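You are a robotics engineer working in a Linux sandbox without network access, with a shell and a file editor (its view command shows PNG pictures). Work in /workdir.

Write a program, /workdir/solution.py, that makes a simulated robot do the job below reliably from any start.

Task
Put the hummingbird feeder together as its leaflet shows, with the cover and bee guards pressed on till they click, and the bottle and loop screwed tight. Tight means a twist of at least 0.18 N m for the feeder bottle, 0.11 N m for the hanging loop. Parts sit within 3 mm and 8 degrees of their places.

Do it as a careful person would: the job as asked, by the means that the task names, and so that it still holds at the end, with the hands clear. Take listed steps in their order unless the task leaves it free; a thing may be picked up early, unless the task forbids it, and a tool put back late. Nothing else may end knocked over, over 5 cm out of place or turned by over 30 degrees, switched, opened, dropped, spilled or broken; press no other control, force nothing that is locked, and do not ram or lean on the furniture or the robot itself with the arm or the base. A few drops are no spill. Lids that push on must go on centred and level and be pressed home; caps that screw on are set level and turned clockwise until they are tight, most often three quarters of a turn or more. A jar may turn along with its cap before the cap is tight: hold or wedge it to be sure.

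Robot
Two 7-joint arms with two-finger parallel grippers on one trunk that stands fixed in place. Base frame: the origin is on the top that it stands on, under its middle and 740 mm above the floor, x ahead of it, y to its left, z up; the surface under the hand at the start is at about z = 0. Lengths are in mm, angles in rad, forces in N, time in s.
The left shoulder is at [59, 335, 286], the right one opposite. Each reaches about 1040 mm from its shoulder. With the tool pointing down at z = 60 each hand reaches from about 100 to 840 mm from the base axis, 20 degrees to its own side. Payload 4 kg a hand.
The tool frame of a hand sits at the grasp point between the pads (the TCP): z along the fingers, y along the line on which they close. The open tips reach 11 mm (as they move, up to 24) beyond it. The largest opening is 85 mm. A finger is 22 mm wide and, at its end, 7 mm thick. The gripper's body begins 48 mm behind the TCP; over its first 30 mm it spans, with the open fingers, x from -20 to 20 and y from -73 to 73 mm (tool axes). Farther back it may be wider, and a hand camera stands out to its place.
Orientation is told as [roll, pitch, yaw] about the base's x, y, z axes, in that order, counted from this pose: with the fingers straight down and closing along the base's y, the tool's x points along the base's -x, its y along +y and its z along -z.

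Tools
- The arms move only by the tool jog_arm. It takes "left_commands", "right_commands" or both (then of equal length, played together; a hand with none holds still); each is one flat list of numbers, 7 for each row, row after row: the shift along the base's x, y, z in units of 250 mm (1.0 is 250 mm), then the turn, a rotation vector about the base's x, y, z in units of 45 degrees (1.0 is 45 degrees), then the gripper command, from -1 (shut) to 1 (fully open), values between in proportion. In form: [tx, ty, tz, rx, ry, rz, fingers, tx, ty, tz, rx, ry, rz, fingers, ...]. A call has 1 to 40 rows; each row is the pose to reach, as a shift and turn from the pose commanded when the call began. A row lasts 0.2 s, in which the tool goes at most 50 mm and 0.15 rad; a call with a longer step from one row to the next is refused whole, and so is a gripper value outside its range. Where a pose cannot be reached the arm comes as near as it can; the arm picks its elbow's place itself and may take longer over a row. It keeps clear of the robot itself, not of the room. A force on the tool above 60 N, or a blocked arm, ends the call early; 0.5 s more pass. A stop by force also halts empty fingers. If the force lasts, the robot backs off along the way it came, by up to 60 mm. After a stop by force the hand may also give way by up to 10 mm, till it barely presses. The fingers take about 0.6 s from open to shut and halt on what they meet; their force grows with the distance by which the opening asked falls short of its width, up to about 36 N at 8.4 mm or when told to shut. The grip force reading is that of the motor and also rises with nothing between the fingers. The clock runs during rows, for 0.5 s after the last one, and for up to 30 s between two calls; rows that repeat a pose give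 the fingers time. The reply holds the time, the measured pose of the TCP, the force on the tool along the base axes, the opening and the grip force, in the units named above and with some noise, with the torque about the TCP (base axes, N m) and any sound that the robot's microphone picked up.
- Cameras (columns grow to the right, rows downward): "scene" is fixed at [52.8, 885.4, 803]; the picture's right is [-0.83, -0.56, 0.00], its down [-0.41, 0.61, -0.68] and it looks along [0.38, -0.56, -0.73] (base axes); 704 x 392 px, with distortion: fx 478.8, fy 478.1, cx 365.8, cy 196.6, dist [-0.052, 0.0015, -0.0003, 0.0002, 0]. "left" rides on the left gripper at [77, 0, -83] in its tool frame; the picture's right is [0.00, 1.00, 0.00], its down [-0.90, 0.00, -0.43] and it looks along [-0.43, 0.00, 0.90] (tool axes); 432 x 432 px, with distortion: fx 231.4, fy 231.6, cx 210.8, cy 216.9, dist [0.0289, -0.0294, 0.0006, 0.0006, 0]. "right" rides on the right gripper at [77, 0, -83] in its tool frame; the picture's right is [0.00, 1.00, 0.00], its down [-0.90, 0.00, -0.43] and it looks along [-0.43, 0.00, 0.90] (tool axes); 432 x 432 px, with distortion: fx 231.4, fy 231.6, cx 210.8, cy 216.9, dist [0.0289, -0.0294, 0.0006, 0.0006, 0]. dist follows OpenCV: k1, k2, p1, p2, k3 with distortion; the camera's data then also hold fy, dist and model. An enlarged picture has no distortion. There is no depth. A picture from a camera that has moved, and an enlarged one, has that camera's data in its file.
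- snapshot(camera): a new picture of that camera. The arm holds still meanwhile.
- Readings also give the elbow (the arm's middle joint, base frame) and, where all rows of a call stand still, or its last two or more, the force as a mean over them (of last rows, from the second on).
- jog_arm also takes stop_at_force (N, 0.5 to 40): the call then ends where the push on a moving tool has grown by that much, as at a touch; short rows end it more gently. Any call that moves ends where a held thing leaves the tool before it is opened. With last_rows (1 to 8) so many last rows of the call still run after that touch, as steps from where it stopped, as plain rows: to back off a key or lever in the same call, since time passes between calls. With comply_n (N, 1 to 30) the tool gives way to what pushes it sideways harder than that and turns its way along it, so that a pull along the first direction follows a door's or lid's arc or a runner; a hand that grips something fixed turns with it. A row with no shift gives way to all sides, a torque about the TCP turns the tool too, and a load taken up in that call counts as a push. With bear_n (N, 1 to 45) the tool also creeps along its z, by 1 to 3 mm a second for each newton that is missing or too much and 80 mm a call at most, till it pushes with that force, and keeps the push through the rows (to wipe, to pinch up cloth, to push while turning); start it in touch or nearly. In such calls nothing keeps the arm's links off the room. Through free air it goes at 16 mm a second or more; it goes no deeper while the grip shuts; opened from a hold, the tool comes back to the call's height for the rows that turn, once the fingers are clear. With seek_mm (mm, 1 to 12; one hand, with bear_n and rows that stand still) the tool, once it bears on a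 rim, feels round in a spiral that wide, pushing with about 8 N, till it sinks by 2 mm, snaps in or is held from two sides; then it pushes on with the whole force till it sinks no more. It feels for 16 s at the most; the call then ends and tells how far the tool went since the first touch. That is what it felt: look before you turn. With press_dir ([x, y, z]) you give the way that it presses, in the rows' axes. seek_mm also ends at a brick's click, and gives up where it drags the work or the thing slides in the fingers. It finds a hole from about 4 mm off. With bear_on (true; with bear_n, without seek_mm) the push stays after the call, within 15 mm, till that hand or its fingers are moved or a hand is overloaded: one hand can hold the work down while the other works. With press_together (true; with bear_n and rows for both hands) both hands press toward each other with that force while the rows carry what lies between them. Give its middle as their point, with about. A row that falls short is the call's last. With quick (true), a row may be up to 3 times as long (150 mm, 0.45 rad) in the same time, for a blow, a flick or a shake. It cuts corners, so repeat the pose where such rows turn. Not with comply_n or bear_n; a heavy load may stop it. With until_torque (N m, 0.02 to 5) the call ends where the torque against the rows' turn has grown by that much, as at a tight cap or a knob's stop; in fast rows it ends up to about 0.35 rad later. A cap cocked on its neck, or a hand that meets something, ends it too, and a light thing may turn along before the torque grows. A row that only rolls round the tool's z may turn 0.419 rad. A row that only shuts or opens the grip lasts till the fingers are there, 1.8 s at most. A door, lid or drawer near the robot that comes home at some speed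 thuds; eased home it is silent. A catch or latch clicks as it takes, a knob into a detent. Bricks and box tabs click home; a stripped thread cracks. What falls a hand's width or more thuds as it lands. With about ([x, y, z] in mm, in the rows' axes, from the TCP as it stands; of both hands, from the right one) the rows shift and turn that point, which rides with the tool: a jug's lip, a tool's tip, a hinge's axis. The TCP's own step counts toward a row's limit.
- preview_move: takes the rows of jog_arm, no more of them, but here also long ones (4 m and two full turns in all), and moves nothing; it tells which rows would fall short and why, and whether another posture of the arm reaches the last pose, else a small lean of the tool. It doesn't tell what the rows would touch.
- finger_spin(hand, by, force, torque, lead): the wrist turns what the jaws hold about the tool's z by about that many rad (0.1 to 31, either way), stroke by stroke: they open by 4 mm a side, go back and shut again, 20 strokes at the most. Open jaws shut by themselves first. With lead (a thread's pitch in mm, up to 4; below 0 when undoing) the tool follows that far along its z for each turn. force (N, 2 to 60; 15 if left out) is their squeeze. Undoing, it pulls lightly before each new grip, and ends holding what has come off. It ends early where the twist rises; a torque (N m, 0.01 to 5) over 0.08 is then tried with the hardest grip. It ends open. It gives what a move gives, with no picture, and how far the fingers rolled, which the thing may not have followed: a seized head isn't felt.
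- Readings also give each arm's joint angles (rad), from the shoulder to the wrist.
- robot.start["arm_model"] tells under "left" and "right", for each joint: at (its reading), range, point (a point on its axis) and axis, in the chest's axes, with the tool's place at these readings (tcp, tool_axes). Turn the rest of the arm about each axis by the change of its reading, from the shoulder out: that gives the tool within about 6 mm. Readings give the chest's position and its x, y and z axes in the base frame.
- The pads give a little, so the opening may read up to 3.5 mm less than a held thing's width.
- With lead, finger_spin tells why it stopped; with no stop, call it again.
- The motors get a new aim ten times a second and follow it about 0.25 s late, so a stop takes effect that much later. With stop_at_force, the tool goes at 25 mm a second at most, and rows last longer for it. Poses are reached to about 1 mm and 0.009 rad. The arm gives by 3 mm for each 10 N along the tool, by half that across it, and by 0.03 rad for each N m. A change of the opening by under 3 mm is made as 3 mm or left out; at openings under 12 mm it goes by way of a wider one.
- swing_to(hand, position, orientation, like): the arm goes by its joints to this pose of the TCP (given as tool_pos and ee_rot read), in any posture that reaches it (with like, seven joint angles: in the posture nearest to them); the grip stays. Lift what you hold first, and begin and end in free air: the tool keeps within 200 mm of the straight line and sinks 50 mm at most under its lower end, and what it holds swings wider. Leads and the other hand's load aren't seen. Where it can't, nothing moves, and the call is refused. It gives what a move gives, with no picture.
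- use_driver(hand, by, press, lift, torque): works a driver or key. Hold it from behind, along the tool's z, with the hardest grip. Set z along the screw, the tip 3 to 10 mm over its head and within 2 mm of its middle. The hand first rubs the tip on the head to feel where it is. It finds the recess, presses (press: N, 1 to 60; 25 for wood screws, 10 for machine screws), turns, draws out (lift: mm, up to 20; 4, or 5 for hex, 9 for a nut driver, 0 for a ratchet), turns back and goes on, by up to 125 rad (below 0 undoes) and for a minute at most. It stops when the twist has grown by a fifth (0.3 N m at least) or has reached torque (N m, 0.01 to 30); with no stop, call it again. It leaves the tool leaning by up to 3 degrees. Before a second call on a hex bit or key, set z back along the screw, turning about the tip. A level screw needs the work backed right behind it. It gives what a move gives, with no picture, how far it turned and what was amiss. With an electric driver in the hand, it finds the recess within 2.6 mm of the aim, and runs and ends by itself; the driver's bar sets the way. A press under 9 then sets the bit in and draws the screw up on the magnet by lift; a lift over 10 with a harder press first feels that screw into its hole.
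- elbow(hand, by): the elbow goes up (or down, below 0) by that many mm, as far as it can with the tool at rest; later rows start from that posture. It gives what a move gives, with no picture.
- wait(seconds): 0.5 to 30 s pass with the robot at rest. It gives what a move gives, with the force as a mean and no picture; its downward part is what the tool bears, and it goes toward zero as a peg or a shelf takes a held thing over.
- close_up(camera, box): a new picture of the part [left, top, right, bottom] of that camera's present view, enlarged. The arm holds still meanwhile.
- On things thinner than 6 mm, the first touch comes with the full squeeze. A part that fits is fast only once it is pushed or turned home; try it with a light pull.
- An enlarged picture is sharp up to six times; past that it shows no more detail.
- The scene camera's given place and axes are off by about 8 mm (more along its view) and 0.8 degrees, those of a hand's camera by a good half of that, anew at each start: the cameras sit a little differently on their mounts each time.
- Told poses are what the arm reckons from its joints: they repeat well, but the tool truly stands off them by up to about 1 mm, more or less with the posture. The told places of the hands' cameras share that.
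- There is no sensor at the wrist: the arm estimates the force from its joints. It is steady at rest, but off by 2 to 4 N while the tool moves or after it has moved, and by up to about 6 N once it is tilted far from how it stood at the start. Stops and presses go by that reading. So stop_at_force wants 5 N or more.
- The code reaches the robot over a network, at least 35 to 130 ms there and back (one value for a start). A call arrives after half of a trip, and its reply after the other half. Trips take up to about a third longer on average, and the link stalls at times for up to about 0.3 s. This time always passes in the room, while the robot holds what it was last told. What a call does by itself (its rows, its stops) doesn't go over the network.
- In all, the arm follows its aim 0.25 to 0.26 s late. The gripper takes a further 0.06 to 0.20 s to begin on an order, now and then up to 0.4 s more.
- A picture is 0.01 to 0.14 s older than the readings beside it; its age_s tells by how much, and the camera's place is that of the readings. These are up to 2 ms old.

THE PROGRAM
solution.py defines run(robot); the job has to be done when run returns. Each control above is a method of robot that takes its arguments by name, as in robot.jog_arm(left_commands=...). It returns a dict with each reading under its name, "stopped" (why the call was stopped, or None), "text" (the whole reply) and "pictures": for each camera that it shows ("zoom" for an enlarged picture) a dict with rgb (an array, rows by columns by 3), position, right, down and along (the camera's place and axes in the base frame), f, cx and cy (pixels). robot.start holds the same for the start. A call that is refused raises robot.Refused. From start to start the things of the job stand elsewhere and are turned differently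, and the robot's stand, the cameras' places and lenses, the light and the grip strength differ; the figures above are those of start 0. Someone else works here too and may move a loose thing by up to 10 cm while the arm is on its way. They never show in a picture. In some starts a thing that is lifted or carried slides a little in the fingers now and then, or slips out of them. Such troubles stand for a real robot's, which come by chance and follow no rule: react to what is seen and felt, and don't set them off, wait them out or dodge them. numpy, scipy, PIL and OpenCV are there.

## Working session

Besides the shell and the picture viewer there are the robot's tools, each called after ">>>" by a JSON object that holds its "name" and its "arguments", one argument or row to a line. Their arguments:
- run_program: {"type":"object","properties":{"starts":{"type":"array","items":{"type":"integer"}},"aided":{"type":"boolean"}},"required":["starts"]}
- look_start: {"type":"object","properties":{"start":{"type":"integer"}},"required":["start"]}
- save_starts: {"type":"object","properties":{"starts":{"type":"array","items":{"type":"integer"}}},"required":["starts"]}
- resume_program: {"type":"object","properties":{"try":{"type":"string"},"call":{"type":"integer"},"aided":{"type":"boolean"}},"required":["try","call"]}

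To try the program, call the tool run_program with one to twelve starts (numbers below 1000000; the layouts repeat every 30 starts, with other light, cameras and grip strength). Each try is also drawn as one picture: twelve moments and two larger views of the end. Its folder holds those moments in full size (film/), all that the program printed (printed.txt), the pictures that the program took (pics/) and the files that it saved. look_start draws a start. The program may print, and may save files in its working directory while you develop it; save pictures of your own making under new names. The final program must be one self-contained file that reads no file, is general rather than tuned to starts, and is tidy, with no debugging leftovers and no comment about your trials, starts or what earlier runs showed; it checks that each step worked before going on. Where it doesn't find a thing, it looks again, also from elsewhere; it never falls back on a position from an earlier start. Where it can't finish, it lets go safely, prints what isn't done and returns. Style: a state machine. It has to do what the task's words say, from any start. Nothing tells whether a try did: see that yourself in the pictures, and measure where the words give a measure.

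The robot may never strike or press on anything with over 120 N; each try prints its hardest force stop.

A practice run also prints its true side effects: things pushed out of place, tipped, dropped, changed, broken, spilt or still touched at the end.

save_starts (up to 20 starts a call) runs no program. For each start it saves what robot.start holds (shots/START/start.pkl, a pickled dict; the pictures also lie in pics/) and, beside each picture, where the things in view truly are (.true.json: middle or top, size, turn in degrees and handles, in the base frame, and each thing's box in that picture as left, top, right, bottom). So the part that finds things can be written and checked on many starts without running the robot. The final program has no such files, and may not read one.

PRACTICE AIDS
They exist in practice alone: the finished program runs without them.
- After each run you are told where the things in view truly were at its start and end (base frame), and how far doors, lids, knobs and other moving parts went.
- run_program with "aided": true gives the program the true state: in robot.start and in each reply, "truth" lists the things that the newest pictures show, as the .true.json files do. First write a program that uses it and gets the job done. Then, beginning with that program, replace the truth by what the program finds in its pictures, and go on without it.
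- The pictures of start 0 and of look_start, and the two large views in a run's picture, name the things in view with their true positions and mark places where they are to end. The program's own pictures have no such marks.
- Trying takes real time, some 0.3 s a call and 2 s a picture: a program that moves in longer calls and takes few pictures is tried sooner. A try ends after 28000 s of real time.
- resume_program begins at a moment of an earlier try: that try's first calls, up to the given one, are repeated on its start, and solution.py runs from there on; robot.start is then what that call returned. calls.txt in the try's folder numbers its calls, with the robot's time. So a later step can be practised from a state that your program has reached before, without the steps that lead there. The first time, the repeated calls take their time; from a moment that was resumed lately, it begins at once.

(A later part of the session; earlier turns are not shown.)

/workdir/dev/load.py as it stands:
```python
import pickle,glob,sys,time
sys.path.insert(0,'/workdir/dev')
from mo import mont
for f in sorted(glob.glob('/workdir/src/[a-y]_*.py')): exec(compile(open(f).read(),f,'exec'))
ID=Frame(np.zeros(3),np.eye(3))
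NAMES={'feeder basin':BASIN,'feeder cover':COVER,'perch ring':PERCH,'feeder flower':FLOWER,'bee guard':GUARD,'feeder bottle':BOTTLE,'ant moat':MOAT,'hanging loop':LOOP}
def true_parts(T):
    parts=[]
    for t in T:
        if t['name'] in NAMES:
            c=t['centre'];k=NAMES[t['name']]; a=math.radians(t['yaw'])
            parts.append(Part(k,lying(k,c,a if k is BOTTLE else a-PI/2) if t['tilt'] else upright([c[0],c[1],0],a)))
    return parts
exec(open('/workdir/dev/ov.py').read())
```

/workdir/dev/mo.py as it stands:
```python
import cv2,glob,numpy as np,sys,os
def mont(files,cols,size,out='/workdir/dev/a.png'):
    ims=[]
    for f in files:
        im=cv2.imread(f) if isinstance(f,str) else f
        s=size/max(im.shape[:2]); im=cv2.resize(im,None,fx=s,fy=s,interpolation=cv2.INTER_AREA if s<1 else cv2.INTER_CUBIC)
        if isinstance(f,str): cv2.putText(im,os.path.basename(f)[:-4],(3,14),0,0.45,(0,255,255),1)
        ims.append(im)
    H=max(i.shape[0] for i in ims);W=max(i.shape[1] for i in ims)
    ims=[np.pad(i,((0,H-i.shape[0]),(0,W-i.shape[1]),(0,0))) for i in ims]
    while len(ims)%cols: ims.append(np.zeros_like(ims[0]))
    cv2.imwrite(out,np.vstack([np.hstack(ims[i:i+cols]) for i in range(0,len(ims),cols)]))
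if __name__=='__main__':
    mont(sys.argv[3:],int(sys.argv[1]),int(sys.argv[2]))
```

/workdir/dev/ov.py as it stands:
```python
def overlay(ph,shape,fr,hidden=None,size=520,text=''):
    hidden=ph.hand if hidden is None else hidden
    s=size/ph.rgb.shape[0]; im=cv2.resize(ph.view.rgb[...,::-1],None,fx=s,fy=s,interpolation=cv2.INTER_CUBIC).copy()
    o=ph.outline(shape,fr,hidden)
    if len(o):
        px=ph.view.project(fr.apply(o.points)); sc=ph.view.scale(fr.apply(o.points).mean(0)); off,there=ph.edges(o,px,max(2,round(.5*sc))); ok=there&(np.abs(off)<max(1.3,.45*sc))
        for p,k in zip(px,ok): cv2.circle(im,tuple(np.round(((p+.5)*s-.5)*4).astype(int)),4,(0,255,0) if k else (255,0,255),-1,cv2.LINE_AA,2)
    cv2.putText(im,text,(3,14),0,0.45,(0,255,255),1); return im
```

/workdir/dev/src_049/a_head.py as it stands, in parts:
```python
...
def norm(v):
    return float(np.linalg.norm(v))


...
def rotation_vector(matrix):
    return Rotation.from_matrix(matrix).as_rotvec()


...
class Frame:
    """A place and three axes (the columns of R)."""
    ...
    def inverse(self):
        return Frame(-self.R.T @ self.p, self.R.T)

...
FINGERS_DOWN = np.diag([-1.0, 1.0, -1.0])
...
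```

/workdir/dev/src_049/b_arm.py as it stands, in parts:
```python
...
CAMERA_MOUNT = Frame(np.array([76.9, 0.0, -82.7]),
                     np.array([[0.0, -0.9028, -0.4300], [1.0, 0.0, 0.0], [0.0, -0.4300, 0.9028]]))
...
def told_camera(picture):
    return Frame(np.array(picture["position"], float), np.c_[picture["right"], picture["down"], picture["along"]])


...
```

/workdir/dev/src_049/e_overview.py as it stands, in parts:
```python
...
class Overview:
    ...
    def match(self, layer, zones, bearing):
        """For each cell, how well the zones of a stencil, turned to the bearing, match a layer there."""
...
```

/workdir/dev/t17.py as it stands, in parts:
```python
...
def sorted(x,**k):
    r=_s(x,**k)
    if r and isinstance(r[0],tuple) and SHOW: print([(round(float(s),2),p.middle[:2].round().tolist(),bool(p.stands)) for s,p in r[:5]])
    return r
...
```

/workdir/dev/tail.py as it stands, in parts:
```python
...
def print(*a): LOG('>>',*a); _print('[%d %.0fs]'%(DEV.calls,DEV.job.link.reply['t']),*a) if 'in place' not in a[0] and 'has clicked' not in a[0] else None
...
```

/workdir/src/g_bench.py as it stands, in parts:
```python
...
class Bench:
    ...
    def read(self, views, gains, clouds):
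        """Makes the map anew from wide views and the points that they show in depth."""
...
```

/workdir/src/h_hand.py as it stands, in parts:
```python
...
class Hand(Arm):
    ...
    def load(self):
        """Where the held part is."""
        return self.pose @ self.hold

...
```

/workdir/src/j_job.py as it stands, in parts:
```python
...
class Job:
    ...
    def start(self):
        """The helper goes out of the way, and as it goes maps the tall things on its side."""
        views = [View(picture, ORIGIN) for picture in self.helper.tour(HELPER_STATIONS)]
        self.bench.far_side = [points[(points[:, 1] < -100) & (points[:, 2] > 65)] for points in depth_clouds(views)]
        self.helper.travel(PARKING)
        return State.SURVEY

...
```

>>> {"name": "run_program", "arguments": {
  "starts": [102,109,60,61,63,65,68,71],
  "aided": true
}}

```text
start 102: the program ran to its end; ended at 1444 s after 949 calls; force stops 1, the hardest at 60 N; side effects: feeder guard3 on the floor; picture: runs/050_start102/film.png
truly, at the start (base frame, mm): feeder basin middle [310.0, 202.0, 12.0], turned -87.0 degrees; perch ring middle [160.0, 36.0, 12.0], turned -165.0 degrees; feeder flower middle [406.0, 123.0, 5.0], turned -4.0 degrees; feeder flower middle [376.0, 385.0, 5.0], turned -97.0 degrees; feeder flower middle [513.0, -93.0, 5.0], turned -163.0 degrees; ant moat middle [314.0, 533.0, 11.0], turned -58.0 degrees; feeder cover middle [261.0, 399.0, 17.0], turned 12.0 degrees; bee guard middle [465.0, 273.0, 7.0], turned 95.0 degrees; bee guard middle [473.0, 211.0, 7.0], turned 113.0 degrees; bee guard middle [347.0, 293.0, 7.0], turned -122.0 degrees; bee guard middle [505.0, 157.0, 7.0], turned 144.0 degrees; feeder bottle middle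 [440.0, 519.0, 28.0], turned -133.0 degrees; hanging loop middle [169.0, 283.0, 10.0], turned 90.0 degrees; sealing ring middle [385.0, -120.0, 5.0], turned -90.0 degrees; feeder leaflet middle [634.0, 360.0, 133.0], turned -90.0 degrees; fountain bowl middle [265.0, -185.0, 14.0], turned -90.0 degrees
truly, at the end (base frame, mm): feeder basin middle [448.0, 32.0, 12.0], turned -101.0 degrees; perch ring middle [449.0, 31.0, 26.0], turned -134.0 degrees; feeder flower middle [420.0, 1.0, 33.0], turned -63.0 degrees; feeder flower middle [477.0, 4.0, 33.0], turned 129.0 degrees; feeder flower middle [476.0, 61.0, 33.0], turned -156.0 degrees; feeder flower middle [418.0, 61.0, 33.0], turned 151.0 degrees; ant moat middle [313.0, 534.0, 11.0], turned -57.0 degrees; feeder cover middle [448.0, 32.0, 34.0], turned -44.0 degrees; bee guard middle [436.0, 236.0, 7.0], turned 81.0 degrees; bee guard middle [420.0, 2.0, 42.0], turned 50.0 degrees; bee guard middle [478.0, 3.0, 42.0], turned -161.0 degrees; feeder bottle middle [440.0, 519.0, 28.0], turned -133.0 degrees; hanging loop middle [169.0, 283.0, 10.0], turned 90.0 degrees; feeder leaflet middle [634.0, 360.0, 133.0], turned -90.0 degrees
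truly, parts that move: spinner crank turns from 0 (shut) to 360 (open) degrees: 0 at the start, 0 to 0 on the way, 0 at the end
242 318s] fetch: the fingers did not get a good hold of the flower
[295 388s] fetch: the fingers did not get a good hold of the bee guard
[305 401s] fetch: the fingers did not get a good hold of the bee guard
[315 414s] fetch: the fingers did not get a good hold of the bee guard
[325 426s] fetch: the fingers did not get a good hold of the bee guard
    seen #328 tilt 85 true 85
[336 452s] fetch: the fingers did not get a good hold of the bee guard
[346 465s] fetch: the fingers did not get a good hold of the bee guard
[359 480s] fetch: the fingers did not get a good hold of the bee guard
[372 496s] fetch: the fingers did not get a good hold of the bee guard
    seen #376 tilt 85 true 85
[398 547s] fetch: the fingers did not get a good hold of the bee guard
[401 549s] fetch: the bee guard is not where it was
[450 630s] fetch: the fingers did not get a good hold of the bee guard
[460 643s] fetch: the fingers did not get a good hold of the bee guard
[470 656s] fetch: the fingers did not get a good hold of the bee guard
    seen #504 tilt 85 true 85
[511 715s] fetch: the fingers did not get a good hold of the bee guard
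[549 766s] fetch: the fingers did not get a good hold of the bee guard
[552 768s] fetch: the bee guard is not where it was
    seen #594 tilt 85 true 85
[601 849s] fetch: the bee guard has slipped out of the fingers
    seen #645 tilt 85 true 85
    seen #661 tilt 85 true 85
[668 965s] fetch: the fingers did not get a good hold of the bee guard
[672 970s] fetch: the bee guard is not where it was
    seen #713 tilt 85 true 85
    seen #728 tilt 85 true 87
[735 1084s] fetch: the fingers did not get a good hold of the bee guard
[738 1086s] fetch: the bee guard is not where it was
    seen #778 tilt 180 true 180
    seen #794 tilt 85 true 85
[802 1199s] fetch: the fingers did not get a good hold of the bee guard
    seen #805 tilt 85 true 85
[812 1214s] fetch: the fingers did not get a good hold of the bee guard
    seen #815 tilt 85 true 85
[822 1229s] fetch: the fingers did not get a good hold of the bee guard
[825 1232s] fetch: the bee guard is not where it was
    seen #866 tilt 85 true 85
    seen #881 tilt 85 true 85
[888 1340s] fetch: the fingers did not get a good hold of the bee guard
[891 1342s] fetch: the bee guard is not where it was
[938 1429s] fetch: the fingers did not get a good hold of the bee guard
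[948 1442s] fetch: the fingers did not get a good hold of the bee guard
[949 1444s] not done: bee guard, bottle, ant moat, hanging loop

start 109: the program ran to its end; ended at 1359 s after 862 calls; force stops 0; side effects: none; picture: runs/050_start109/film.png
truly, at the start (base frame, mm): feeder basin middle [246.0, 367.0, 12.0], turned 179.0 degrees; perch ring middle [213.0, 206.0, 12.0], turned -96.0 degrees; feeder flower middle [300.0, 537.0, 5.0], turned -167.0 degrees; feeder flower middle [400.0, 170.0, 5.0], turned -121.0 degrees; feeder flower middle [466.0, 432.0, 5.0], turned -97.0 degrees; feeder flower middle [410.0, 262.0, 5.0], turned 69.0 degrees; ant moat middle [388.0, 457.0, 11.0], turned -179.0 degrees; feeder cover middle [187.0, 524.0, 17.0], turned 116.0 degrees; bee guard middle [495.0, 388.0, 7.0], turned 147.0 degrees; bee guard middle [343.0, 372.0, 7.0], turned -28.0 degrees; bee guard middle [458.0, 241.0, 7.0], turned 80.0 degrees; bee guard middle [293.0, 83.0, 7.0], turned -118.0 degrees; feeder bottle middle [445.0, 582.0, 28.0], turned -81.0 degrees; hanging loop middle [498.0, 333.0, 10.0], turned 122.0 degrees; sealing ring middle [385.0, -20.0, 5.0], turned -90.0 degrees; medium fountain tier middle [410.0, -120.0, 14.0], turned -90.0 degrees
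truly, at the end (base frame, mm): feeder basin middle [539.0, 65.0, 12.0], turned 108.0 degrees; perch ring middle [538.0, 65.0, 26.0], turned -98.0 degrees; feeder flower middle [544.0, 107.0, 33.0], turned 78.0 degrees; feeder flower middle [579.0, 60.0, 33.0], turned -157.0 degrees; feeder flower middle [534.0, 24.0, 33.0], turned 167.0 degrees; feeder flower middle [498.0, 70.0, 33.0], turned 35.0 degrees; ant moat middle [539.0, 65.0, 160.0], turned -149.0 degrees; feeder cover middle [539.0, 65.0, 34.0], turned -7.0 degrees; bee guard middle [498.0, 70.0, 42.0], turned 5.0 degrees; bee guard middle [580.0, 60.0, 42.0], turned 55.0 degrees; bee guard middle [544.0, 105.0, 42.0], turned 30.0 degrees; bee guard middle [534.0, 24.0, 42.0], turned -130.0 degrees; feeder bottle middle [539.0, 65.0, 110.0], turned -120.0 degrees; hanging loop middle [539.0, 65.0, 192.0], turned -13.0 degrees; salad oil bottle middle [770.0, 30.0, 259.0], turned 170.0 degrees; spinner crank middle [764.0, -150.0, 288.0], turned to 0.0 degrees (shut 0.0, open 360.0)
truly, parts that move: spinner crank turns from 0 (shut) to 360 (open) degrees: 0 at the start, 0 to 0 on the way, 0 at the end
[173 268s] mount: the cover does not go into its place
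[230 356s] mount: the cover does not go into its place
[247 381s] mount: the cover has slipped out of the fingers
[380 552s] fetch: the flower is not where it was
[529 765s] mount: the bee guard has slipped out of the fingers
    seen #573 tilt 85 true 85
    seen #588 tilt 85 true 85
[692 1054s] the bottle is tight at 0.34 N m
[851 1342s] the hanging loop is tight at 0.25 N m
[862 1359s] the feeder is put together

start 60: the program ran to its end; ended at 1188 s after 767 calls; force stops 0; side effects: none; picture: runs/050_start60/film.png
truly, at the start (base frame, mm): feeder basin middle [289.0, 342.0, 12.0], turned -92.0 degrees; perch ring middle [263.0, 168.0, 12.0], turned -84.0 degrees; feeder flower middle [351.0, 486.0, 5.0], turned -149.0 degrees; feeder flower middle [408.0, 285.0, 5.0], turned -116.0 degrees; feeder flower middle [521.0, 35.0, 5.0], turned 140.0 degrees; feeder flower middle [542.0, 130.0, 5.0], turned 59.0 degrees; ant moat middle [479.0, 519.0, 11.0], turned -110.0 degrees; feeder cover middle [196.0, 485.0, 17.0], turned -93.0 degrees; bee guard middle [406.0, 542.0, 7.0], turned 133.0 degrees; bee guard middle [406.0, 386.0, 7.0], turned -103.0 degrees; bee guard middle [496.0, 330.0, 7.0], turned 160.0 degrees; bee guard middle [382.0, 170.0, 7.0], turned -14.0 degrees; feeder bottle middle [407.0, 631.0, 28.0], turned 27.0 degrees; hanging loop middle [461.0, 219.0, 10.0], turned 10.0 degrees; sealing ring middle [385.0, -20.0, 5.0], turned -90.0 degrees; medium fountain tier middle [410.0, -120.0, 14.0], turned -90.0 degrees
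truly, at the end (base frame, mm): feeder basin middle [390.0, 392.0, 12.0], turned -93.0 degrees; perch ring middle [390.0, 393.0, 26.0], turned -46.0 degrees; feeder flower middle [361.0, 421.0, 33.0], turned -133.0 degrees; feeder flower middle [419.0, 363.0, 33.0], turned -87.0 degrees; feeder flower middle [360.0, 364.0, 33.0], turned -175.0 degrees; feeder flower middle [418.0, 421.0, 33.0], turned -180.0 degrees; ant moat middle [479.0, 519.0, 11.0], turned -110.0 degrees; feeder cover middle [390.0, 392.0, 34.0], turned -136.0 degrees; bee guard middle [361.0, 422.0, 42.0], turned -169.0 degrees; bee guard middle [419.0, 363.0, 42.0], turned -134.0 degrees; bee guard middle [419.0, 421.0, 42.0], turned -141.0 degrees; bee guard middle [361.0, 364.0, 42.0], turned -142.0 degrees; feeder bottle middle [407.0, 631.0, 28.0], turned 27.0 degrees; hanging loop middle [461.0, 219.0, 10.0], turned 10.0 degrees; feeder leaflet middle [634.0, 460.0, 133.0], turned -90.0 degrees
truly, parts that move: spinner crank turns from 0 (shut) to 360 (open) degrees: 0 at the start, 0 to 0 on the way, 0 at the end
  DROP 1 z 71 lean 0.6 [([507.0, 139.0, 7.0], 85)]
  DROP 2 z 81 lean -0.4 [([289.0, 536.0, 8.0], 123)]
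    seen #315 tilt 124 true 123
  DROP 3 z 54 lean -0.7 [([407.0, 217.0, 7.0], 85)]
[341 477s] mount: the bee guard has slipped out of the fingers
    seen #387 tilt 85 true 85
    (direction faked)
    seen #402 tilt 85 true 85
  DROP 4 z 70 lean -0.4 [([356.0, 48.0, 7.0], 85)]
    seen #433 tilt 85 true 90
    (direction faked)
    seen #449 tilt 180 true 180
    seen #466 tilt 85 true 85
    seen #503 tilt 85 true 85
    seen #518 tilt 85 true 85
  DROP 5 z 75 lean 0.6 [([451.0, 3.0, 7.0], 85)]
    seen #555 tilt 85 true 85
[562 860s] fetch: the fingers did not get a good hold of the bee guard
    seen #565 tilt 85 true 85
  DROP 6 z 60 lean -0.4 [([470.0, 67.0, 7.0], 85), ([313.0, 85.0, 7.0], 85)]
[591 906s] mount: the bee guard has slipped out of the fingers
    seen #634 tilt 85 true 85
    seen #649 tilt 85 true 85
    seen #694 tilt 85 true 85
  DROP 7 z 76 lean -0.2 [([490.0, -64.0, 7.0], 85)]
    seen #725 tilt 85 true 85
[767 1188s] not done: bottle, ant moat, hanging loop

start 61: the program ran to its end; ended at 1168 s after 761 calls; force stops 0; side effects: none; picture: runs/050_start61/film.png
truly, at the start (base frame, mm): feeder basin middle [278.0, 245.0, 12.0], turned -95.0 degrees; perch ring middle [208.0, 34.0, 12.0], turned -136.0 degrees; feeder flower middle [456.0, 348.0, 5.0], turned -178.0 degrees; feeder flower middle [436.0, 237.0, 5.0], turned -91.0 degrees; feeder flower middle [605.0, 40.0, 5.0], turned 87.0 degrees; feeder flower middle [393.0, 190.0, 5.0], turned 87.0 degrees; ant moat middle [382.0, 381.0, 11.0], turned -59.0 degrees; feeder cover middle [211.0, 422.0, 17.0], turned -88.0 degrees; bee guard middle [377.0, 65.0, 7.0], turned 34.0 degrees; bee guard middle [460.0, -9.0, 7.0], turned 129.0 degrees; bee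 guard middle [546.0, 28.0, 7.0], turned -18.0 degrees; bee guard middle [426.0, 94.0, 7.0], turned 123.0 degrees; feeder bottle middle [422.0, 515.0, 28.0], turned -35.0 degrees; hanging loop middle [461.0, 418.0, 10.0], turned 24.0 degrees; sealing ring middle [385.0, -120.0, 5.0], turned -90.0 degrees; feeder leaflet middle [634.0, 360.0, 133.0], turned -90.0 degrees
truly, at the end (base frame, mm): feeder basin middle [366.0, 166.0, 12.0], turned -110.0 degrees; perch ring middle [365.0, 167.0, 26.0], turned -63.0 degrees; feeder flower middle [386.0, 132.0, 33.0], turned 63.0 degrees; feeder flower middle [330.0, 145.0, 33.0], turned -106.0 degrees; feeder flower middle [346.0, 202.0, 33.0], turned 89.0 degrees; feeder flower middle [401.0, 187.0, 33.0], turned 82.0 degrees; ant moat middle [382.0, 381.0, 11.0], turned -59.0 degrees; feeder cover middle [366.0, 166.0, 34.0], turned -150.0 degrees; bee guard middle [401.0, 187.0, 42.0], turned 153.0 degrees; bee guard middle [330.0, 146.0, 42.0], turned 99.0 degrees; bee guard middle [345.0, 202.0, 42.0], turned 28.0 degrees; bee guard middle [386.0, 131.0, 42.0], turned 55.0 degrees; feeder bottle middle [422.0, 515.0, 28.0], turned -35.0 degrees; hanging loop middle [461.0, 418.0, 10.0], turned 24.0 degrees; sealing ring middle [385.0, -120.0, 5.0], turned -90.0 degrees; feeder leaflet middle [634.0, 360.0, 133.0], turned -90.0 degrees
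truly, parts that move: spinner crank turns from 0 (shut) to 360 (open) degrees: 0 at the start, 0 to 0 on the way, 0 at the end
  DROP 1 z 89 lean -0.1 [([319.0, -30.0, 7.0], 180)]
  DROP 2 z 105 lean 0.8 [([176.0, -21.0, 7.0], 85)]
    seen #331 tilt 180 true 180
    seen #347 tilt 85 true 85
    (direction faked)
    seen #363 tilt 180 true 180
    seen #378 tilt 85 true 85
  DROP 3 z 68 lean 0.6 [([335.0, -5.0, 7.0], 85)]
[404 576s] mount: the bee guard has slipped out of the fingers
    seen #448 tilt 85 true 85
  DROP 4 z 89 lean 0.2 [([207.0, -90.0, 7.0], 85)]
    seen #506 tilt 85 true 85
    (direction faked)
    seen #521 tilt 85 true 85
    seen #536 tilt 85 true 85
  DROP 5 z 50 lean -0.5 [([277.0, 60.0, 7.0], 85)]
    seen #567 tilt 85 true 85
  DROP 6 z 90 lean 0.8 [([463.0, 17.0, 7.0], 85)]
[595 884s] mount: the bee guard has slipped out of the fingers
    seen #639 tilt 85 true 85
    seen #675 tilt 85 true 85
  DROP 7 z 80 lean 0.6 [([257.0, 118.0, 7.0], 85)]
    seen #712 tilt 85 true 85
    seen #727 tilt 85 true 85
[761 1168s] not done: bottle, ant moat, hanging loop

start 63: the program ran to its end; ended at 1144 s after 755 calls; force stops 0; side effects: none; picture: runs/050_start63/film.png
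truly, at the start (base frame, mm): feeder basin middle [239.0, 306.0, 12.0], turned 95.0 degrees; perch ring middle [239.0, 146.0, 12.0], turned -90.0 degrees; feeder flower middle [362.0, 276.0, 5.0], turned 102.0 degrees; feeder flower middle [382.0, 341.0, 5.0], turned 155.0 degrees; feeder flower middle [359.0, 18.0, 5.0], turned -29.0 degrees; feeder flower middle [479.0, -33.0, 5.0], turned -90.0 degrees; ant moat middle [366.0, 175.0, 11.0], turned 127.0 degrees; feeder cover middle [162.0, 475.0, 17.0], turned 120.0 degrees; bee guard middle [301.0, 409.0, 7.0], turned 35.0 degrees; bee guard middle [410.0, 5.0, 7.0], turned 158.0 degrees; bee guard middle [447.0, 227.0, 7.0], turned -72.0 degrees; bee guard middle [417.0, 107.0, 7.0], turned 5.0 degrees; feeder bottle middle [376.0, 462.0, 28.0], turned -90.0 degrees; hanging loop middle [164.0, 11.0, 10.0], turned 117.0 degrees; sealing ring middle [335.0, -70.0, 5.0], turned -90.0 degrees; medium fountain tier middle [360.0, -170.0, 14.0], turned -90.0 degrees
truly, at the end (base frame, mm): feeder basin middle [484.0, 9.0, 12.0], turned 39.0 degrees; perch ring middle [484.0, 8.0, 26.0], turned -59.0 degrees; feeder flower middle [518.0, 30.0, 33.0], turned 162.0 degrees; feeder flower middle [449.0, -12.0, 33.0], turned 110.0 degrees; feeder flower middle [505.0, -27.0, 33.0], turned -59.0 degrees; feeder flower middle [462.0, 43.0, 33.0], turned -92.0 degrees; ant moat middle [408.0, 107.0, 11.0], turned 126.0 degrees; feeder cover middle [484.0, 9.0, 34.0], turned 31.0 degrees; bee guard middle [449.0, -12.0, 42.0], turned -148.0 degrees; bee guard middle [519.0, 30.0, 42.0], turned -91.0 degrees; bee guard middle [505.0, -27.0, 42.0], turned -88.0 degrees; bee guard middle [463.0, 44.0, 42.0], turned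 35.0 degrees; feeder bottle middle [376.0, 462.0, 28.0], turned -90.0 degrees; hanging loop middle [164.0, 11.0, 10.0], turned 117.0 degrees; lid middle [720.0, -20.0, 354.0], turned 170.0 degrees; salad oil bottle middle [720.0, -20.0, 259.0], turned 170.0 degrees
truly, parts that move: spinner crank turns from 0 (shut) to 360 (open) degrees: 0 at the start, 0 to 0 on the way, 0 at the end
[128 194s] clear_way: the fingers did not get a good hold of the ant moat
[131 196s] clear_way: the ant moat is not where it was
  DROP 1 z 48 lean -0.4 [([188.0, 94.0, 7.0], 85)]
  DROP 2 z 95 lean 0.2 [([331.0, 405.0, 7.0], 85)]
    seen #396 tilt 85 true 85
    (direction faked)
    seen #411 tilt 85 true 85
  DROP 3 z 101 lean 0.4 [([141.0, 65.0, 7.0], 85)]
[438 633s] mount: the bee guard has slipped out of the fingers
    seen #483 tilt 85 true 85
  DROP 4 z 60 lean -0.7 [([216.0, 21.0, 7.0], 85)]
    seen #515 tilt 85 true 85
    (direction faked)
    seen #530 tilt 85 true 85
    seen #567 tilt 85 true 85
  DROP 5 z 109 lean 0.0 [([210.0, 296.0, 7.0], 0)]
  DROP 6 z 93 lean -0.0 [([388.0, 254.0, 7.0], 0)]
[626 938s] mount: the bee guard has slipped out of the fingers
  DROP 7 z 71 lean -0.7 [([312.0, 341.0, 7.0], 180)]
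    seen #705 tilt 180 true 180
    seen #721 tilt 85 true 85
[755 1144s] not done: bottle, ant moat, hanging loop

start 65: the program ran to its end; ended at 1677 s after 1054 calls; force stops 0; side effects: feeder guard0 on the floor; picture: runs/050_start65/film.png
truly, at the start (base frame, mm): feeder basin middle [295.0, 261.0, 12.0], turned -78.0 degrees; perch ring middle [247.0, 73.0, 12.0], turned -97.0 degrees; feeder flower middle [459.0, -31.0, 5.0], turned 158.0 degrees; feeder flower middle [259.0, 381.0, 5.0], turned 153.0 degrees; feeder flower middle [536.0, 74.0, 5.0], turned 146.0 degrees; feeder flower middle [459.0, 234.0, 5.0], turned 133.0 degrees; ant moat middle [411.0, 344.0, 11.0], turned -114.0 degrees; feeder cover middle [158.0, 469.0, 17.0], turned 3.0 degrees; bee guard middle [389.0, 438.0, 7.0], turned 140.0 degrees; bee guard middle [148.0, 310.0, 7.0], turned -53.0 degrees; bee guard middle [466.0, 19.0, 7.0], turned -82.0 degrees; bee guard middle [226.0, -38.0, 7.0], turned -174.0 degrees; feeder bottle middle [477.0, 476.0, 28.0], turned 100.0 degrees; hanging loop middle [488.0, 138.0, 10.0], turned 119.0 degrees; sealing ring middle [385.0, -120.0, 5.0], turned -90.0 degrees; fountain bowl middle [265.0, -185.0, 14.0], turned -90.0 degrees
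truly, at the end (base frame, mm): feeder basin middle [357.0, 196.0, 12.0], turned -91.0 degrees; perch ring middle [357.0, 196.0, 26.0], turned -75.0 degrees; feeder flower middle [346.0, 236.0, 33.0], turned 174.0 degrees; feeder flower middle [317.0, 186.0, 33.0], turned 167.0 degrees; feeder flower middle [367.0, 157.0, 33.0], turned 145.0 degrees; feeder flower middle [396.0, 207.0, 33.0], turned 148.0 degrees; ant moat middle [411.0, 344.0, 11.0], turned -114.0 degrees; feeder cover middle [357.0, 196.0, 34.0], turned -75.0 degrees; bee guard middle [347.0, 236.0, 42.0], turned 168.0 degrees; bee guard middle [318.0, 185.0, 42.0], turned -148.0 degrees; bee guard middle [368.0, 157.0, 42.0], turned 48.0 degrees; feeder bottle middle [519.0, 14.0, 28.0], turned 178.0 degrees; hanging loop middle [488.0, 138.0, 10.0], turned 119.0 degrees; lid middle [770.0, -70.0, 354.0], turned 170.0 degrees; salad oil bottle middle [770.0, -70.0, 259.0], turned 170.0 degrees; lettuce leaf middle [820.0, 35.0, 172.0], turned 5.0 degrees
truly, parts that move: spinner crank turns from 0 (shut) to 360 (open) degrees: 0 at the start, 0 to 0 on the way, 0 at the end
[250 345s] fetch: the fingers did not get a good hold of the flower
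[253 346s] fetch: the flower is not where it was
  DROP 1 z 88 lean 0.3 [([532.0, 49.0, 7.0], 85)]
    seen #328 tilt 85 true 85
  DROP 2 z 61 lean -0.2 [([391.0, 9.0, 7.0], 85)]
    seen #358 tilt 85 true 85
    (direction faked)
    seen #373 tilt 180 true 180
    seen #388 tilt 85 true 85
  DROP 3 z 73 lean 0.8 [([409.0, 85.0, 7.0], 180)]
[450 660s] mount: the bee guard has slipped out of the fingers
    seen #495 tilt 180 true 180
    seen #511 tilt 85 true 85
  DROP 4 z 53 lean -0.4 [([351.0, 44.0, 7.0], 180)]
    seen #541 tilt 180 true 180
    seen #556 tilt 85 true 85
    (direction faked)
    seen #572 tilt 180 true 180
    seen #587 tilt 85 true 85
[629 965s] mount: the bee guard has slipped out of the fingers
  DROP 6 z 107 lean 0.1 [([395.0, 24.0, 7.0], 180)]
[685 1053s] mount: the bee guard has slipped out of the fingers
    seen #729 tilt 180 true 180
    seen #745 tilt 85 true 85
[779 1216s] choose: no bee guard is in sight
[832 1305s] choose: no bee guard is in sight
[871 1346s] choose: no bee guard is in sight
[919 1449s] clear_way: the bottle has turned in the fingers
[921 1453s] recover: the bottle has slipped out of the fingers
[961 1492s] choose: no bee guard is in sight
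[1000 1560s] choose: no bee guard is in sight
[1054 1677s] not done: bee guard, bottle, ant moat, hanging loop

start 68: the program ran to its end; ended at 1617 s after 1014 calls; force stops 0; side effects: feeder guard0 on the floor; picture: runs/050_start68/film.png
truly, at the start (base frame, mm): feeder basin middle [252.0, 299.0, 12.0], turned -90.0 degrees; perch ring middle [164.0, 127.0, 12.0], turned -180.0 degrees; feeder flower middle [362.0, 41.0, 5.0], turned 81.0 degrees; feeder flower middle [188.0, 438.0, 5.0], turned 157.0 degrees; feeder flower middle [288.0, 135.0, 5.0], turned 42.0 degrees; feeder flower middle [496.0, 140.0, 5.0], turned 101.0 degrees; ant moat middle [375.0, 428.0, 11.0], turned -104.0 degrees; feeder cover middle [60.0, 451.0, 17.0], turned -88.0 degrees; bee guard middle [148.0, 356.0, 7.0], turned -96.0 degrees; bee guard middle [377.0, 122.0, 7.0], turned 167.0 degrees; bee guard middle [345.0, 86.0, 7.0], turned -70.0 degrees; bee guard middle [282.0, 14.0, 7.0], turned 73.0 degrees; feeder bottle middle [394.0, 309.0, 28.0], turned -136.0 degrees; hanging loop middle [433.0, -13.0, 10.0], turned -98.0 degrees; feeder leaflet middle [584.0, 410.0, 133.0], turned -90.0 degrees; sealing ring middle [335.0, -70.0, 5.0], turned -90.0 degrees
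truly, at the end (base frame, mm): feeder basin middle [476.0, 52.0, 12.0], turned -136.0 degrees; perch ring middle [477.0, 53.0, 26.0], turned 146.0 degrees; feeder flower middle [441.0, 74.0, 33.0], turned 63.0 degrees; feeder flower middle [511.0, 31.0, 33.0], turned 98.0 degrees; feeder flower middle [498.0, 88.0, 33.0], turned 29.0 degrees; feeder flower middle [455.0, 18.0, 33.0], turned 69.0 degrees; ant moat middle [375.0, 428.0, 11.0], turned -104.0 degrees; feeder cover middle [476.0, 52.0, 34.0], turned 149.0 degrees; bee guard middle [497.0, 87.0, 42.0], turned -178.0 degrees; bee guard middle [455.0, 17.0, 42.0], turned 62.0 degrees; bee guard middle [511.0, 31.0, 42.0], turned 85.0 degrees; feeder bottle middle [380.0, 300.0, 28.0], turned -15.0 degrees; hanging loop middle [406.0, 187.0, 8.0], turned 19.0 degrees; feeder leaflet middle [584.0, 410.0, 133.0], turned -90.0 degrees
truly, parts that move: spinner crank turns from 0 (shut) to 360 (open) degrees: 0 at the start, 0 to 0 on the way, 0 at the end
[145 225s] mount: the left hand finds no clear pose within reach
  DROP 1 z 52 lean -0.4 [([250.0, 248.0, 7.0], 0)]
  DROP 2 z 110 lean -0.8 [([188.0, 57.0, 7.0], 85)]
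    seen #354 tilt 85 true 85
    (direction faked)
    seen #369 tilt 180 true 180
    seen #384 tilt 85 true 85
  DROP 3 z 45 lean -0.1 [([257.0, 55.0, 7.0], 180)]
[411 614s] mount: the bee guard has slipped out of the fingers
    seen #454 tilt 180 true 180
    seen #469 tilt 85 true 85
[476 730s] fetch: the fingers did not get a good hold of the bee guard
  DROP 4 z 91 lean -0.4 [([320.0, 266.0, 7.0], 180), ([280.0, 56.0, 7.0], 85)]
[505 768s] mount: the bee guard has slipped out of the fingers
    seen #548 tilt 85 true 85
    (direction faked)
    seen #563 tilt 85 true 85
    seen #600 tilt 180 true 180
    seen #617 tilt 85 true 85
  DROP 5 z 91 lean -0.5 [([402.0, 104.0, 7.0], 85)]
    seen #647 tilt 85 true 85
[647 1005s] fetch: the left hand finds no clear pose within reach
  DROP 6 z 60 lean 0.4 [([806.0, 1311.0, -733.0], 180)]
[677 1052s] mount: the bee guard has slipped out of the fingers
    seen #721 tilt 85 true 85
    seen #736 tilt 85 true 85
[775 1204s] choose: no bee guard is in sight
[828 1294s] choose: no bee guard is in sight
[868 1336s] choose: no bee guard is in sight
[921 1457s] choose: no bee guard is in sight
[960 1500s] choose: no bee guard is in sight
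[1014 1616s] not done: bee guard, bottle, ant moat, hanging loop

start 71: the program ran to its end; ended at 1244 s after 781 calls; force stops 0; side effects: none; picture: runs/050_start71/film.png
truly, at the start (base frame, mm): feeder basin middle [217.0, 331.0, 12.0], turned -97.0 degrees; perch ring middle [230.0, 130.0, 12.0], turned -90.0 degrees; feeder flower middle [436.0, 94.0, 5.0], turned 152.0 degrees; feeder flower middle [518.0, 114.0, 5.0], turned 148.0 degrees; feeder flower middle [361.0, 86.0, 5.0], turned 38.0 degrees; feeder flower middle [369.0, 305.0, 5.0], turned 18.0 degrees; ant moat middle [372.0, 166.0, 11.0], turned -110.0 degrees; feeder cover middle [124.0, 487.0, 17.0], turned 78.0 degrees; bee guard middle [359.0, 9.0, 7.0], turned -177.0 degrees; bee guard middle [451.0, 264.0, 7.0], turned 142.0 degrees; bee guard middle [120.0, 238.0, 7.0], turned -52.0 degrees; bee guard middle [275.0, 243.0, 7.0], turned 104.0 degrees; feeder bottle middle [380.0, 486.0, 28.0], turned -142.0 degrees; hanging loop middle [295.0, 437.0, 10.0], turned 103.0 degrees; feeder leaflet middle [585.0, 384.0, 133.0], turned -90.0 degrees; sealing ring middle [335.0, -70.0, 5.0], turned -90.0 degrees
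truly, at the end (base frame, mm): feeder basin middle [482.0, -6.0, 12.0], turned -129.0 degrees; perch ring middle [483.0, -7.0, 26.0], turned -120.0 degrees; feeder flower middle [462.0, -41.0, 33.0], turned 108.0 degrees; feeder flower middle [503.0, 30.0, 33.0], turned 103.0 degrees; feeder flower middle [517.0, -26.0, 33.0], turned 128.0 degrees; feeder flower middle [447.0, 14.0, 33.0], turned -11.0 degrees; ant moat middle [372.0, 166.0, 11.0], turned -110.0 degrees; feeder cover middle [482.0, -6.0, 34.0], turned -30.0 degrees; bee guard middle [462.0, -42.0, 42.0], turned 62.0 degrees; bee guard middle [447.0, 14.0, 42.0], turned 32.0 degrees; bee guard middle [518.0, -27.0, 42.0], turned -2.0 degrees; bee guard middle [503.0, 29.0, 42.0], turned -58.0 degrees; feeder bottle middle [380.0, 486.0, 28.0], turned -142.0 degrees; hanging loop middle [295.0, 437.0, 10.0], turned 103.0 degrees; salad oil bottle middle [720.0, -20.0, 259.0], turned 170.0 degrees; sealing ring middle [335.0, -70.0, 5.0], turned -90.0 degrees
truly, parts that move: spinner crank turns from 0 (shut) to 360 (open) degrees: 0 at the start, 0 to 0 on the way, 0 at the end
  DROP 1 z 76 lean 0.5 [([367.0, 117.0, 7.0], 85)]
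    seen #268 tilt 85 true 85
  DROP 2 z 40 lean -0.7 [([350.0, 84.0, 8.0], 123)]
    seen #299 tilt 124 true 123
    seen #314 tilt 85 true 85
    (direction faked)
    seen #330 tilt 180 true 180
    seen #345 tilt 85 true 85
  DROP 3 z 82 lean -0.3 [([414.0, 327.0, 7.0], 0)]
[393 596s] mount: the bee guard has slipped out of the fingers
  DROP 4 z 57 lean 0.3 [([380.0, 42.0, 7.0], 85)]
    seen #468 tilt 85 true 85
    (direction faked)
    seen #483 tilt 85 true 85
  DROP 5 z 82 lean -0.0 [([387.0, 334.0, 7.0], 0)]
  DROP 6 z 81 lean 0.2 [([481.0, 255.0, 7.0], 180)]
[545 832s] mount: the bee guard has slipped out of the fingers
    seen #589 tilt 180 true 180
[589 912s] fetch: the left hand finds no clear pose within reach
    seen #629 tilt 180 true 180
[629 974s] fetch: the left hand finds no clear pose within reach
    seen #671 tilt 180 true 180
    seen #687 tilt 180 true 180
    seen #702 tilt 85 true 85
  DROP 7 z 68 lean 0.6 [([435.0, 231.0, 7.0], 85)]
    seen #732 tilt 85 true 85
    seen #747 tilt 85 true 85
[781 1244s] not done: bottle, ant moat, hanging loop
```

```bash
cd /workdir && L=runs/050_start102/log.txt; grep -n "calibrated" $L | head -2; grep -n -B14 -m2 "did not get a good hold" $L | cut -c1-210 | grep -v " fit "; grep -n "F \[.*\(6[0-9]\|5[0-9]\)\.[0-9]\]" $L | head -5 | cut -c1-260
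```

```text
77:   calibrated True [  2.9  -1.4 -14.6] [-2.1 -3.3  1.2] offset [-0.3 -1.2 -3.3]
296->> the flower is in place
297-== CHOOSE flower real 576
298-== FETCH flower real 576
299-  #234 t308 l jog 13  [146.7, 191.3, 88.8] F [-1.2, 0.7, 0.5] g 44.5 J [ 0.9  0.5 -0.2  2.3  0.1  0.8 -0.1]
300-   reached left [132.3 214.   27.7] twist -3.18 lean -26 cost 2.9
302-   located flower [130.1 217.5   5. ] yaw 19 up 1.0 T [130.0, 218.0, 5.0] d=[-0.1  0.5  0. ] yaw 126.0 tilt 0 z [0.0, 10.0]
303-  #237 t310 l jog 2  [147.5, 190.1, 89.0] F [-1.0, 0.6, 0.3] g 44.5 J [ 0.9  0.5 -0.2  2.3  0.1  0.8 -0.1]
304-   reached left [132.4 213.5  27.7] twist -3.18 lean -26 cost 2.9
305-  #238 t311 l jog 2  [142.2, 199.2, 69.3] F [-1.7, 0.8, 1.1] g 44.5 J [ 0.9  0.5 -0.2  2.4  0.1  0.7 -0.1]
306-  #239 t314 l jog 15 st8 [133.4, 214.8, 30.7] F [-1.3, 0.4, 0.0] g 44.5 J [ 0.9  0.7 -0.2  2.4  0.2  0.5 -0.2]
307-  #240 t316 l jog 3  [133.9, 214.4, 33.2] F [-1.8, 0.2, -0.3] g 0.0 J [ 0.9  0.6 -0.2  2.4  0.2  0.5 -0.2] stopped in row 2 (left hand): the held thing left the tool; the commanded pose is now the measured 
308-  #241 t317 l jog 3  [133.9, 214.4, 33.2] F [-2.0, 0.3, -1.0] g 44.0 J [ 0.9  0.6 -0.2  2.4  0.2  0.5 -0.2]
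309-  #242 t318 l jog 3  [144.7, 195.6, 76.1] F [-1.1, 0.8, 0.0] g 44.0 J [ 0.9  0.5 -0.2  2.3  0.1  0.8 -0.1]
310:>> fetch: the fingers did not get a good hold of the flower
--
390-   located bee guard [504.6 156.3   7. ] yaw -0 up 1.0 T [505.0, 157.0, 7.0] d=[0.4 0.7 0. ] yaw 144.0 tilt 0 z [0.0, 14.0]
391-  #290 t379 l jog 2  [505.3, 157.2, 90.9] F [0.0, -0.9, 0.2] g 30.7 J [ 0.1  0.7 -0.3  1.7  0.3  0.8  2.3]
392-   reached left [504.6 156.3  29.9] twist -5.65 lean -0 cost 0.0
393-  #291 t380 l jog 2  [505.3, 157.9, 74.9] F [-0.4, -0.9, -0.4] g 30.7 J [ 0.2  0.7 -0.3  1.7  0.3  0.8  2.2]
394-  #292 t384 l jog 14 st8 [505.8, 157.3, 33.3] F [-0.1, -1.0, 0.7] g 30.7 J [ 0.2  0.8 -0.3  1.7  0.3  0.7  2.2]
395-  #293 t385 l jog 3  [505.7, 157.3, 33.2] F [0.4, 0.5, -0.1] g 0.0 J [ 0.2  0.8 -0.3  1.7  0.3  0.7  2.2]
396-  #294 t387 l jog 3  [505.7, 157.3, 33.2] F [0.4, 0.5, 0.0] g 30.7 J [ 0.2  0.8 -0.3  1.7  0.3  0.7  2.2]
397-  #295 t388 l jog 3  [504.9, 157.5, 83.6] F [-0.1, -0.4, -2.0] g 30.7 J [ 0.1  0.7 -0.3  1.7  0.3  0.8  2.2]
398:>> fetch: the fingers did not get a good hold of the bee guard
```

```bash
cd /workdir && for r in runs/04[67]_* runs/050_*; do echo -n "$(basename $r) "; grep -m1 "calibrated" $r/log.txt | cut -c19-; done | head -30; L=runs/050_start102/log.txt; grep -n "== LAY_BASIN" -A9 $L | cut -c1-200; grep -n "STOP\|60 N\|force" $L | grep -v "st[68]" | head -5 | cut -c1-330
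```

```text
046_start10  [-1.1 -2.3  4.6] [-2.2  4.1 -7.3] offset [-0.6 -0.   0.2]
046_start16  [ 3.7 -2.8 11.9] [-1.7 -8.1  4. ] offset [ 0.5 -0.5  0.1]
046_start2  [ 1.2 -3.7 -6.6] [ 6.2 -3.  -3. ] offset [ 0.5 -0.4  0.1]
046_start20  [ 0.   0.2 -8.2] [0.7 1.5 2.9] offset [-0.7  0.3  0.1]
046_start29  [ 0.6  0.2 -9. ] [ 5.1  4.8 -4.8] offset [-0.6  0.3  0.1]
046_start4  [ 0.6 -1.7  3.2] [-1.6 -1.9  8.3] offset [ 0.5 -0.2  0.1]
046_start5  [-0.9  1.9 -1.3] [-2.4  2.9  5.4] offset [0.6 0.1 0.1]
046_start6  [3.7 1.3 2.8] [-4.9 -2.9 -2.9] offset [ 0.2 -0.5  0.1]
046_start7  [ 4.9 -1.5 -3.6] [1.3 4.7 1.3] offset [-0.6 -0.4  0. ]
046_start9  [-3.1  0.4  0.9] [-6.   2.8 -1.2] offset [0.4 0.1 0.1]
047_start41  [ 1.1  1.9 -6.5] [  0.4  -1.4 -10.3] offset [0.5 0.4 0.1]
047_start42  [-1.1  1.2  2.7] [-7.4  0.6  1.7] offset [ 0.6 -0.1  0.2]
047_start43  [-1.4  0.1  9.3] [-2.7 -0.9  3.5] offset [-1.   0.1 -0. ]
047_start44  [-3.8 -2.2  6.3] [-0.7 -9.2  3.9] offset [-0.7  0.3  0. ]
047_start45  [ 1.1 -3.5 -6.1] [ 3.  -2.8 -1.3] offset [ 0.3 -0.8  0.1]
047_start47  [ 0.9 -3.6 -3.2] [ 4.9 -7.1 -1.2] offset [-0.6  0.3  0.1]
047_start49  [2.4 1.4 3.1] [ 2.1  0.5 -3.8] offset [ 0.4 -0.6  0.1]
047_start53  [ 1.  -0.7  3.3] [-4.6 -4.3  3.9] offset [ 0.6  0.4 -0. ]
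047_start54  [ 1.5 -1.4  6.1] [3.3 4.6 7. ] offset [-0.3  0.4  0.1]
047_start55  [-0.1  0.6  1.6] [-4.2 -3.9  6. ] offset [-0.4  0.7  0.1]
050_start102  [  2.9  -1.4 -14.6] [-2.1 -3.3  1.2] offset [-0.3 -1.2 -3.3]
050_start109  [-4.9  0.9 -2.2] [-7.  -3.5  3.2] offset [-0.1  0.5  0.1]
050_start60  [-2.4  1.6 -3.3] [ 0.2  1.9 -0.4] offset [ 0.  -0.6  0.1]
050_start61  [-0.   1.1 -8. ] [6.5 3.5 4.4] offset [ 0.7 -0.2  0.1]
050_start63  [1.9 2.1 4. ] [-2.9  5.3 -0.8] offset [-0.1 -0.6  0. ]
050_start65  [-0.5 -1.3 -4.7] [-2.8  6.2 -4.5] offset [-0.3  0.8 -0. ]
050_start68  [-4.4 -1.8  5.2] [-4.3 -1.2  6.4] offset [ 0.6 -0.5  0. ]
050_start71  [ 1.7  0.3 -0.7] [ 5.   4.2 -2.3] offset [ 0.9 -0.2  0.1]
105:== LAY_BASIN basin real 406
106-  #113 t168 l jog 10  [497.6, 30.8, 91.3] F [-0.9, -0.6, -0.7] g 2.4 J [ 0.9  0.8  0.5  1.5 -0.4  0.9 -1.9]
107-   reached left [497.6  30.   40.9] twist -0.97 lean 0 cost 0.0
108-  #114 t169 l jog 2  [497.5, 32.1, 63.4] F [-0.3, -0.7, -0.5] g 2.4 J [ 0.9  0.8  0.4  1.5 -0.4  0.9 -1.8]
109-  #115 t173 l jog 14 st6 [498.1, 31.2, 40.9] F [-0.2, 0.1, 3.6] g 3.2 J [ 0.8  0.9  0.4  1.5 -0.4  0.9 -1.8] STOP14
110-     foot [444.   29.7   0.2]
111-  #116 t174 l jog 2  [497.6, 31.2, 42.3] F [-1.1, 0.1, 2.7] g 2.9 J [ 0.8  0.8  0.4  1.5 -0.4  0.8 -1.8]
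112-  #117 t175 l jog 3  [497.8, 31.5, 41.8] F [-0.9, 0.3, 1.3] g 24.0 J [ 0.8  0.8  0.4  1.5 -0.4  0.8 -1.8]
113-  #118 t176 l jog 2  [497.7, 31.2, 86.8] F [-0.4, -0.4, -0.6] g 24.0 J [ 0.9  0.8  0.5  1.5 -0.4  0.9 -1.9]
114-== CONFIRM basin real 419
462:  #323 t424 l jog 3  [350.2, 292.0, 37.5] F [0.6, 0.0, 3.5] g 0.0 J [ 0.1  0.5 -0.1  2.4  0.2  0.3  1.6] stops so far: 1, the hardest at 60 N STOP1
463:  #324 t425 l jog 3  [350.3, 291.9, 37.0] F [0.5, 0.6, 3.0] g 30.7 J [ 0.1  0.5 -0.1  2.4  0.2  0.2  1.6] stops so far: 1, the hardest at 60 N
464:  #325 t426 l jog 3  [346.7, 293.3, 82.2] F [-0.5, 1.0, -0.4] g 30.7 J [ 0.   0.4 -0.2  2.3  0.1  0.4  1.6] stops so far: 1, the hardest at 60 N
469:  #327 t429 l jog 11  [505.3, 156.2, 90.7] F [1.1, -0.6, 0.4] g 30.7 J [ 0.1  0.7 -0.4  1.7  0.4  0.8  2.2] stops so far: 1, the hardest at 60 N
478:  #330 t439 l jog 29  [493.8, 118.6, 78.7] F [0.4, 0.1, 0.1] g 30.7 J [ 1.6  1.1  1.3  1.9 -0.9  0.7 -0.7] stops so far: 1, the hardest at 60 N
```

```bash
cd /workdir && cat > /tmp/m1.py <<'EOF'
exec(open('/workdir/dev/load.py').read())
np.set_printoptions(precision=1,suppress=True,linewidth=200)
def show(name,S):
    out=[]
    for side in ('left','right'):
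        pose=Frame(np.array(S[side+'_tool_pos']),Rotation.from_euler('xyz',S[side+'_ee_rot']).as_matrix()@FINGERS_DOWN)
        d=(pose@CAMERA_MOUNT).inverse()@told_camera(S['pictures'][side]); t=pose.inverse()@told_camera(S['pictures'][side])
        out.append((t.p-CAMERA_MOUNT.p,rotation_vector(d.R)*1000))
    if any(abs(o[0][2])>0.45 or norm(o[1])>6 or norm(o[0])>1.5 for o in out): print(name,*[x for o in out for x in o])
n=0
for f in sorted(glob.glob('shots/*/start.pkl')): show(f,pickle.load(open(f,'rb'))); n+=1
for f in sorted(glob.glob('runs/04[7]*/data.pkl')+glob.glob('runs/050*/data.pkl')): show(f,pickle.load(open(f,'rb'))['start']); n+=1
print(n)
D=pickle.load(open('runs/050_start102/data.pkl','rb'))
import re
L=open('runs/050_start102/log.txt').read().split('\n'); pos={}
for l in L:
    m=re.match(r'  #(\d+) t\d+ l \w+ \d+ \S* ?\[([^\]]*)\]',l)
    if m: pos[int(m[1])]=np.array([float(x) for x in m[2].split(',')])
A=[];B=[]
for p in D['photos']:
    if p['side']=='left' and p['call']-1 in pos:
        t=told_camera(p['pic'])@CAMERA_MOUNT.inverse(); A.append(np.c_[np.eye(3),t.R]); B.append(t.p-pos[p['call']-1])
A=np.vstack(A);B=np.hstack(B); x=np.linalg.lstsq(A,B,rcond=None)[0]; np.set_printoptions(precision=2); print(len(B)//3,x,np.std(A@x-B),x[3:]@CAMERA_MOUNT.R)
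EOF
python /tmp/m1.py
```

```text
shots/36/start.pkl [-1.4 -0.2  3.1] [ 0.5  0.4 -0. ] [-0.5  0.5 -0.4] [ 0.5 -0.1 -0.4]
runs/047_start43/data.pkl [ 0.8 -0.3 -0. ] [ 1.6  1.  -0.9] [-1.4 -0.7  0.2] [ 0.7  1.5 -0.6]
runs/050_start102/data.pkl [-1.7 -0.2  3.3] [-0.8  0.3  0. ] [-0.6  0.9  0.1] [0.3 0.1 0.2]
runs/050_start60/data.pkl [ 0.1 -0.9 -0.1] [-1.7 -0.7 -2.1] [-0.2  0.8  0.7] [-1.5  0.8 -2.7]
runs/050_start63/data.pkl [ 0.  -0.6  0. ] [-0.7  1.1 -1.3] [-1.   1.3  0.1] [ 0.6  0.3 -1.1]
58
226 [ 0.09 -0.5  -0.39 -1.68 -0.02  2.86] 0.16660377609742866 [-0.02  0.29  3.31]
```

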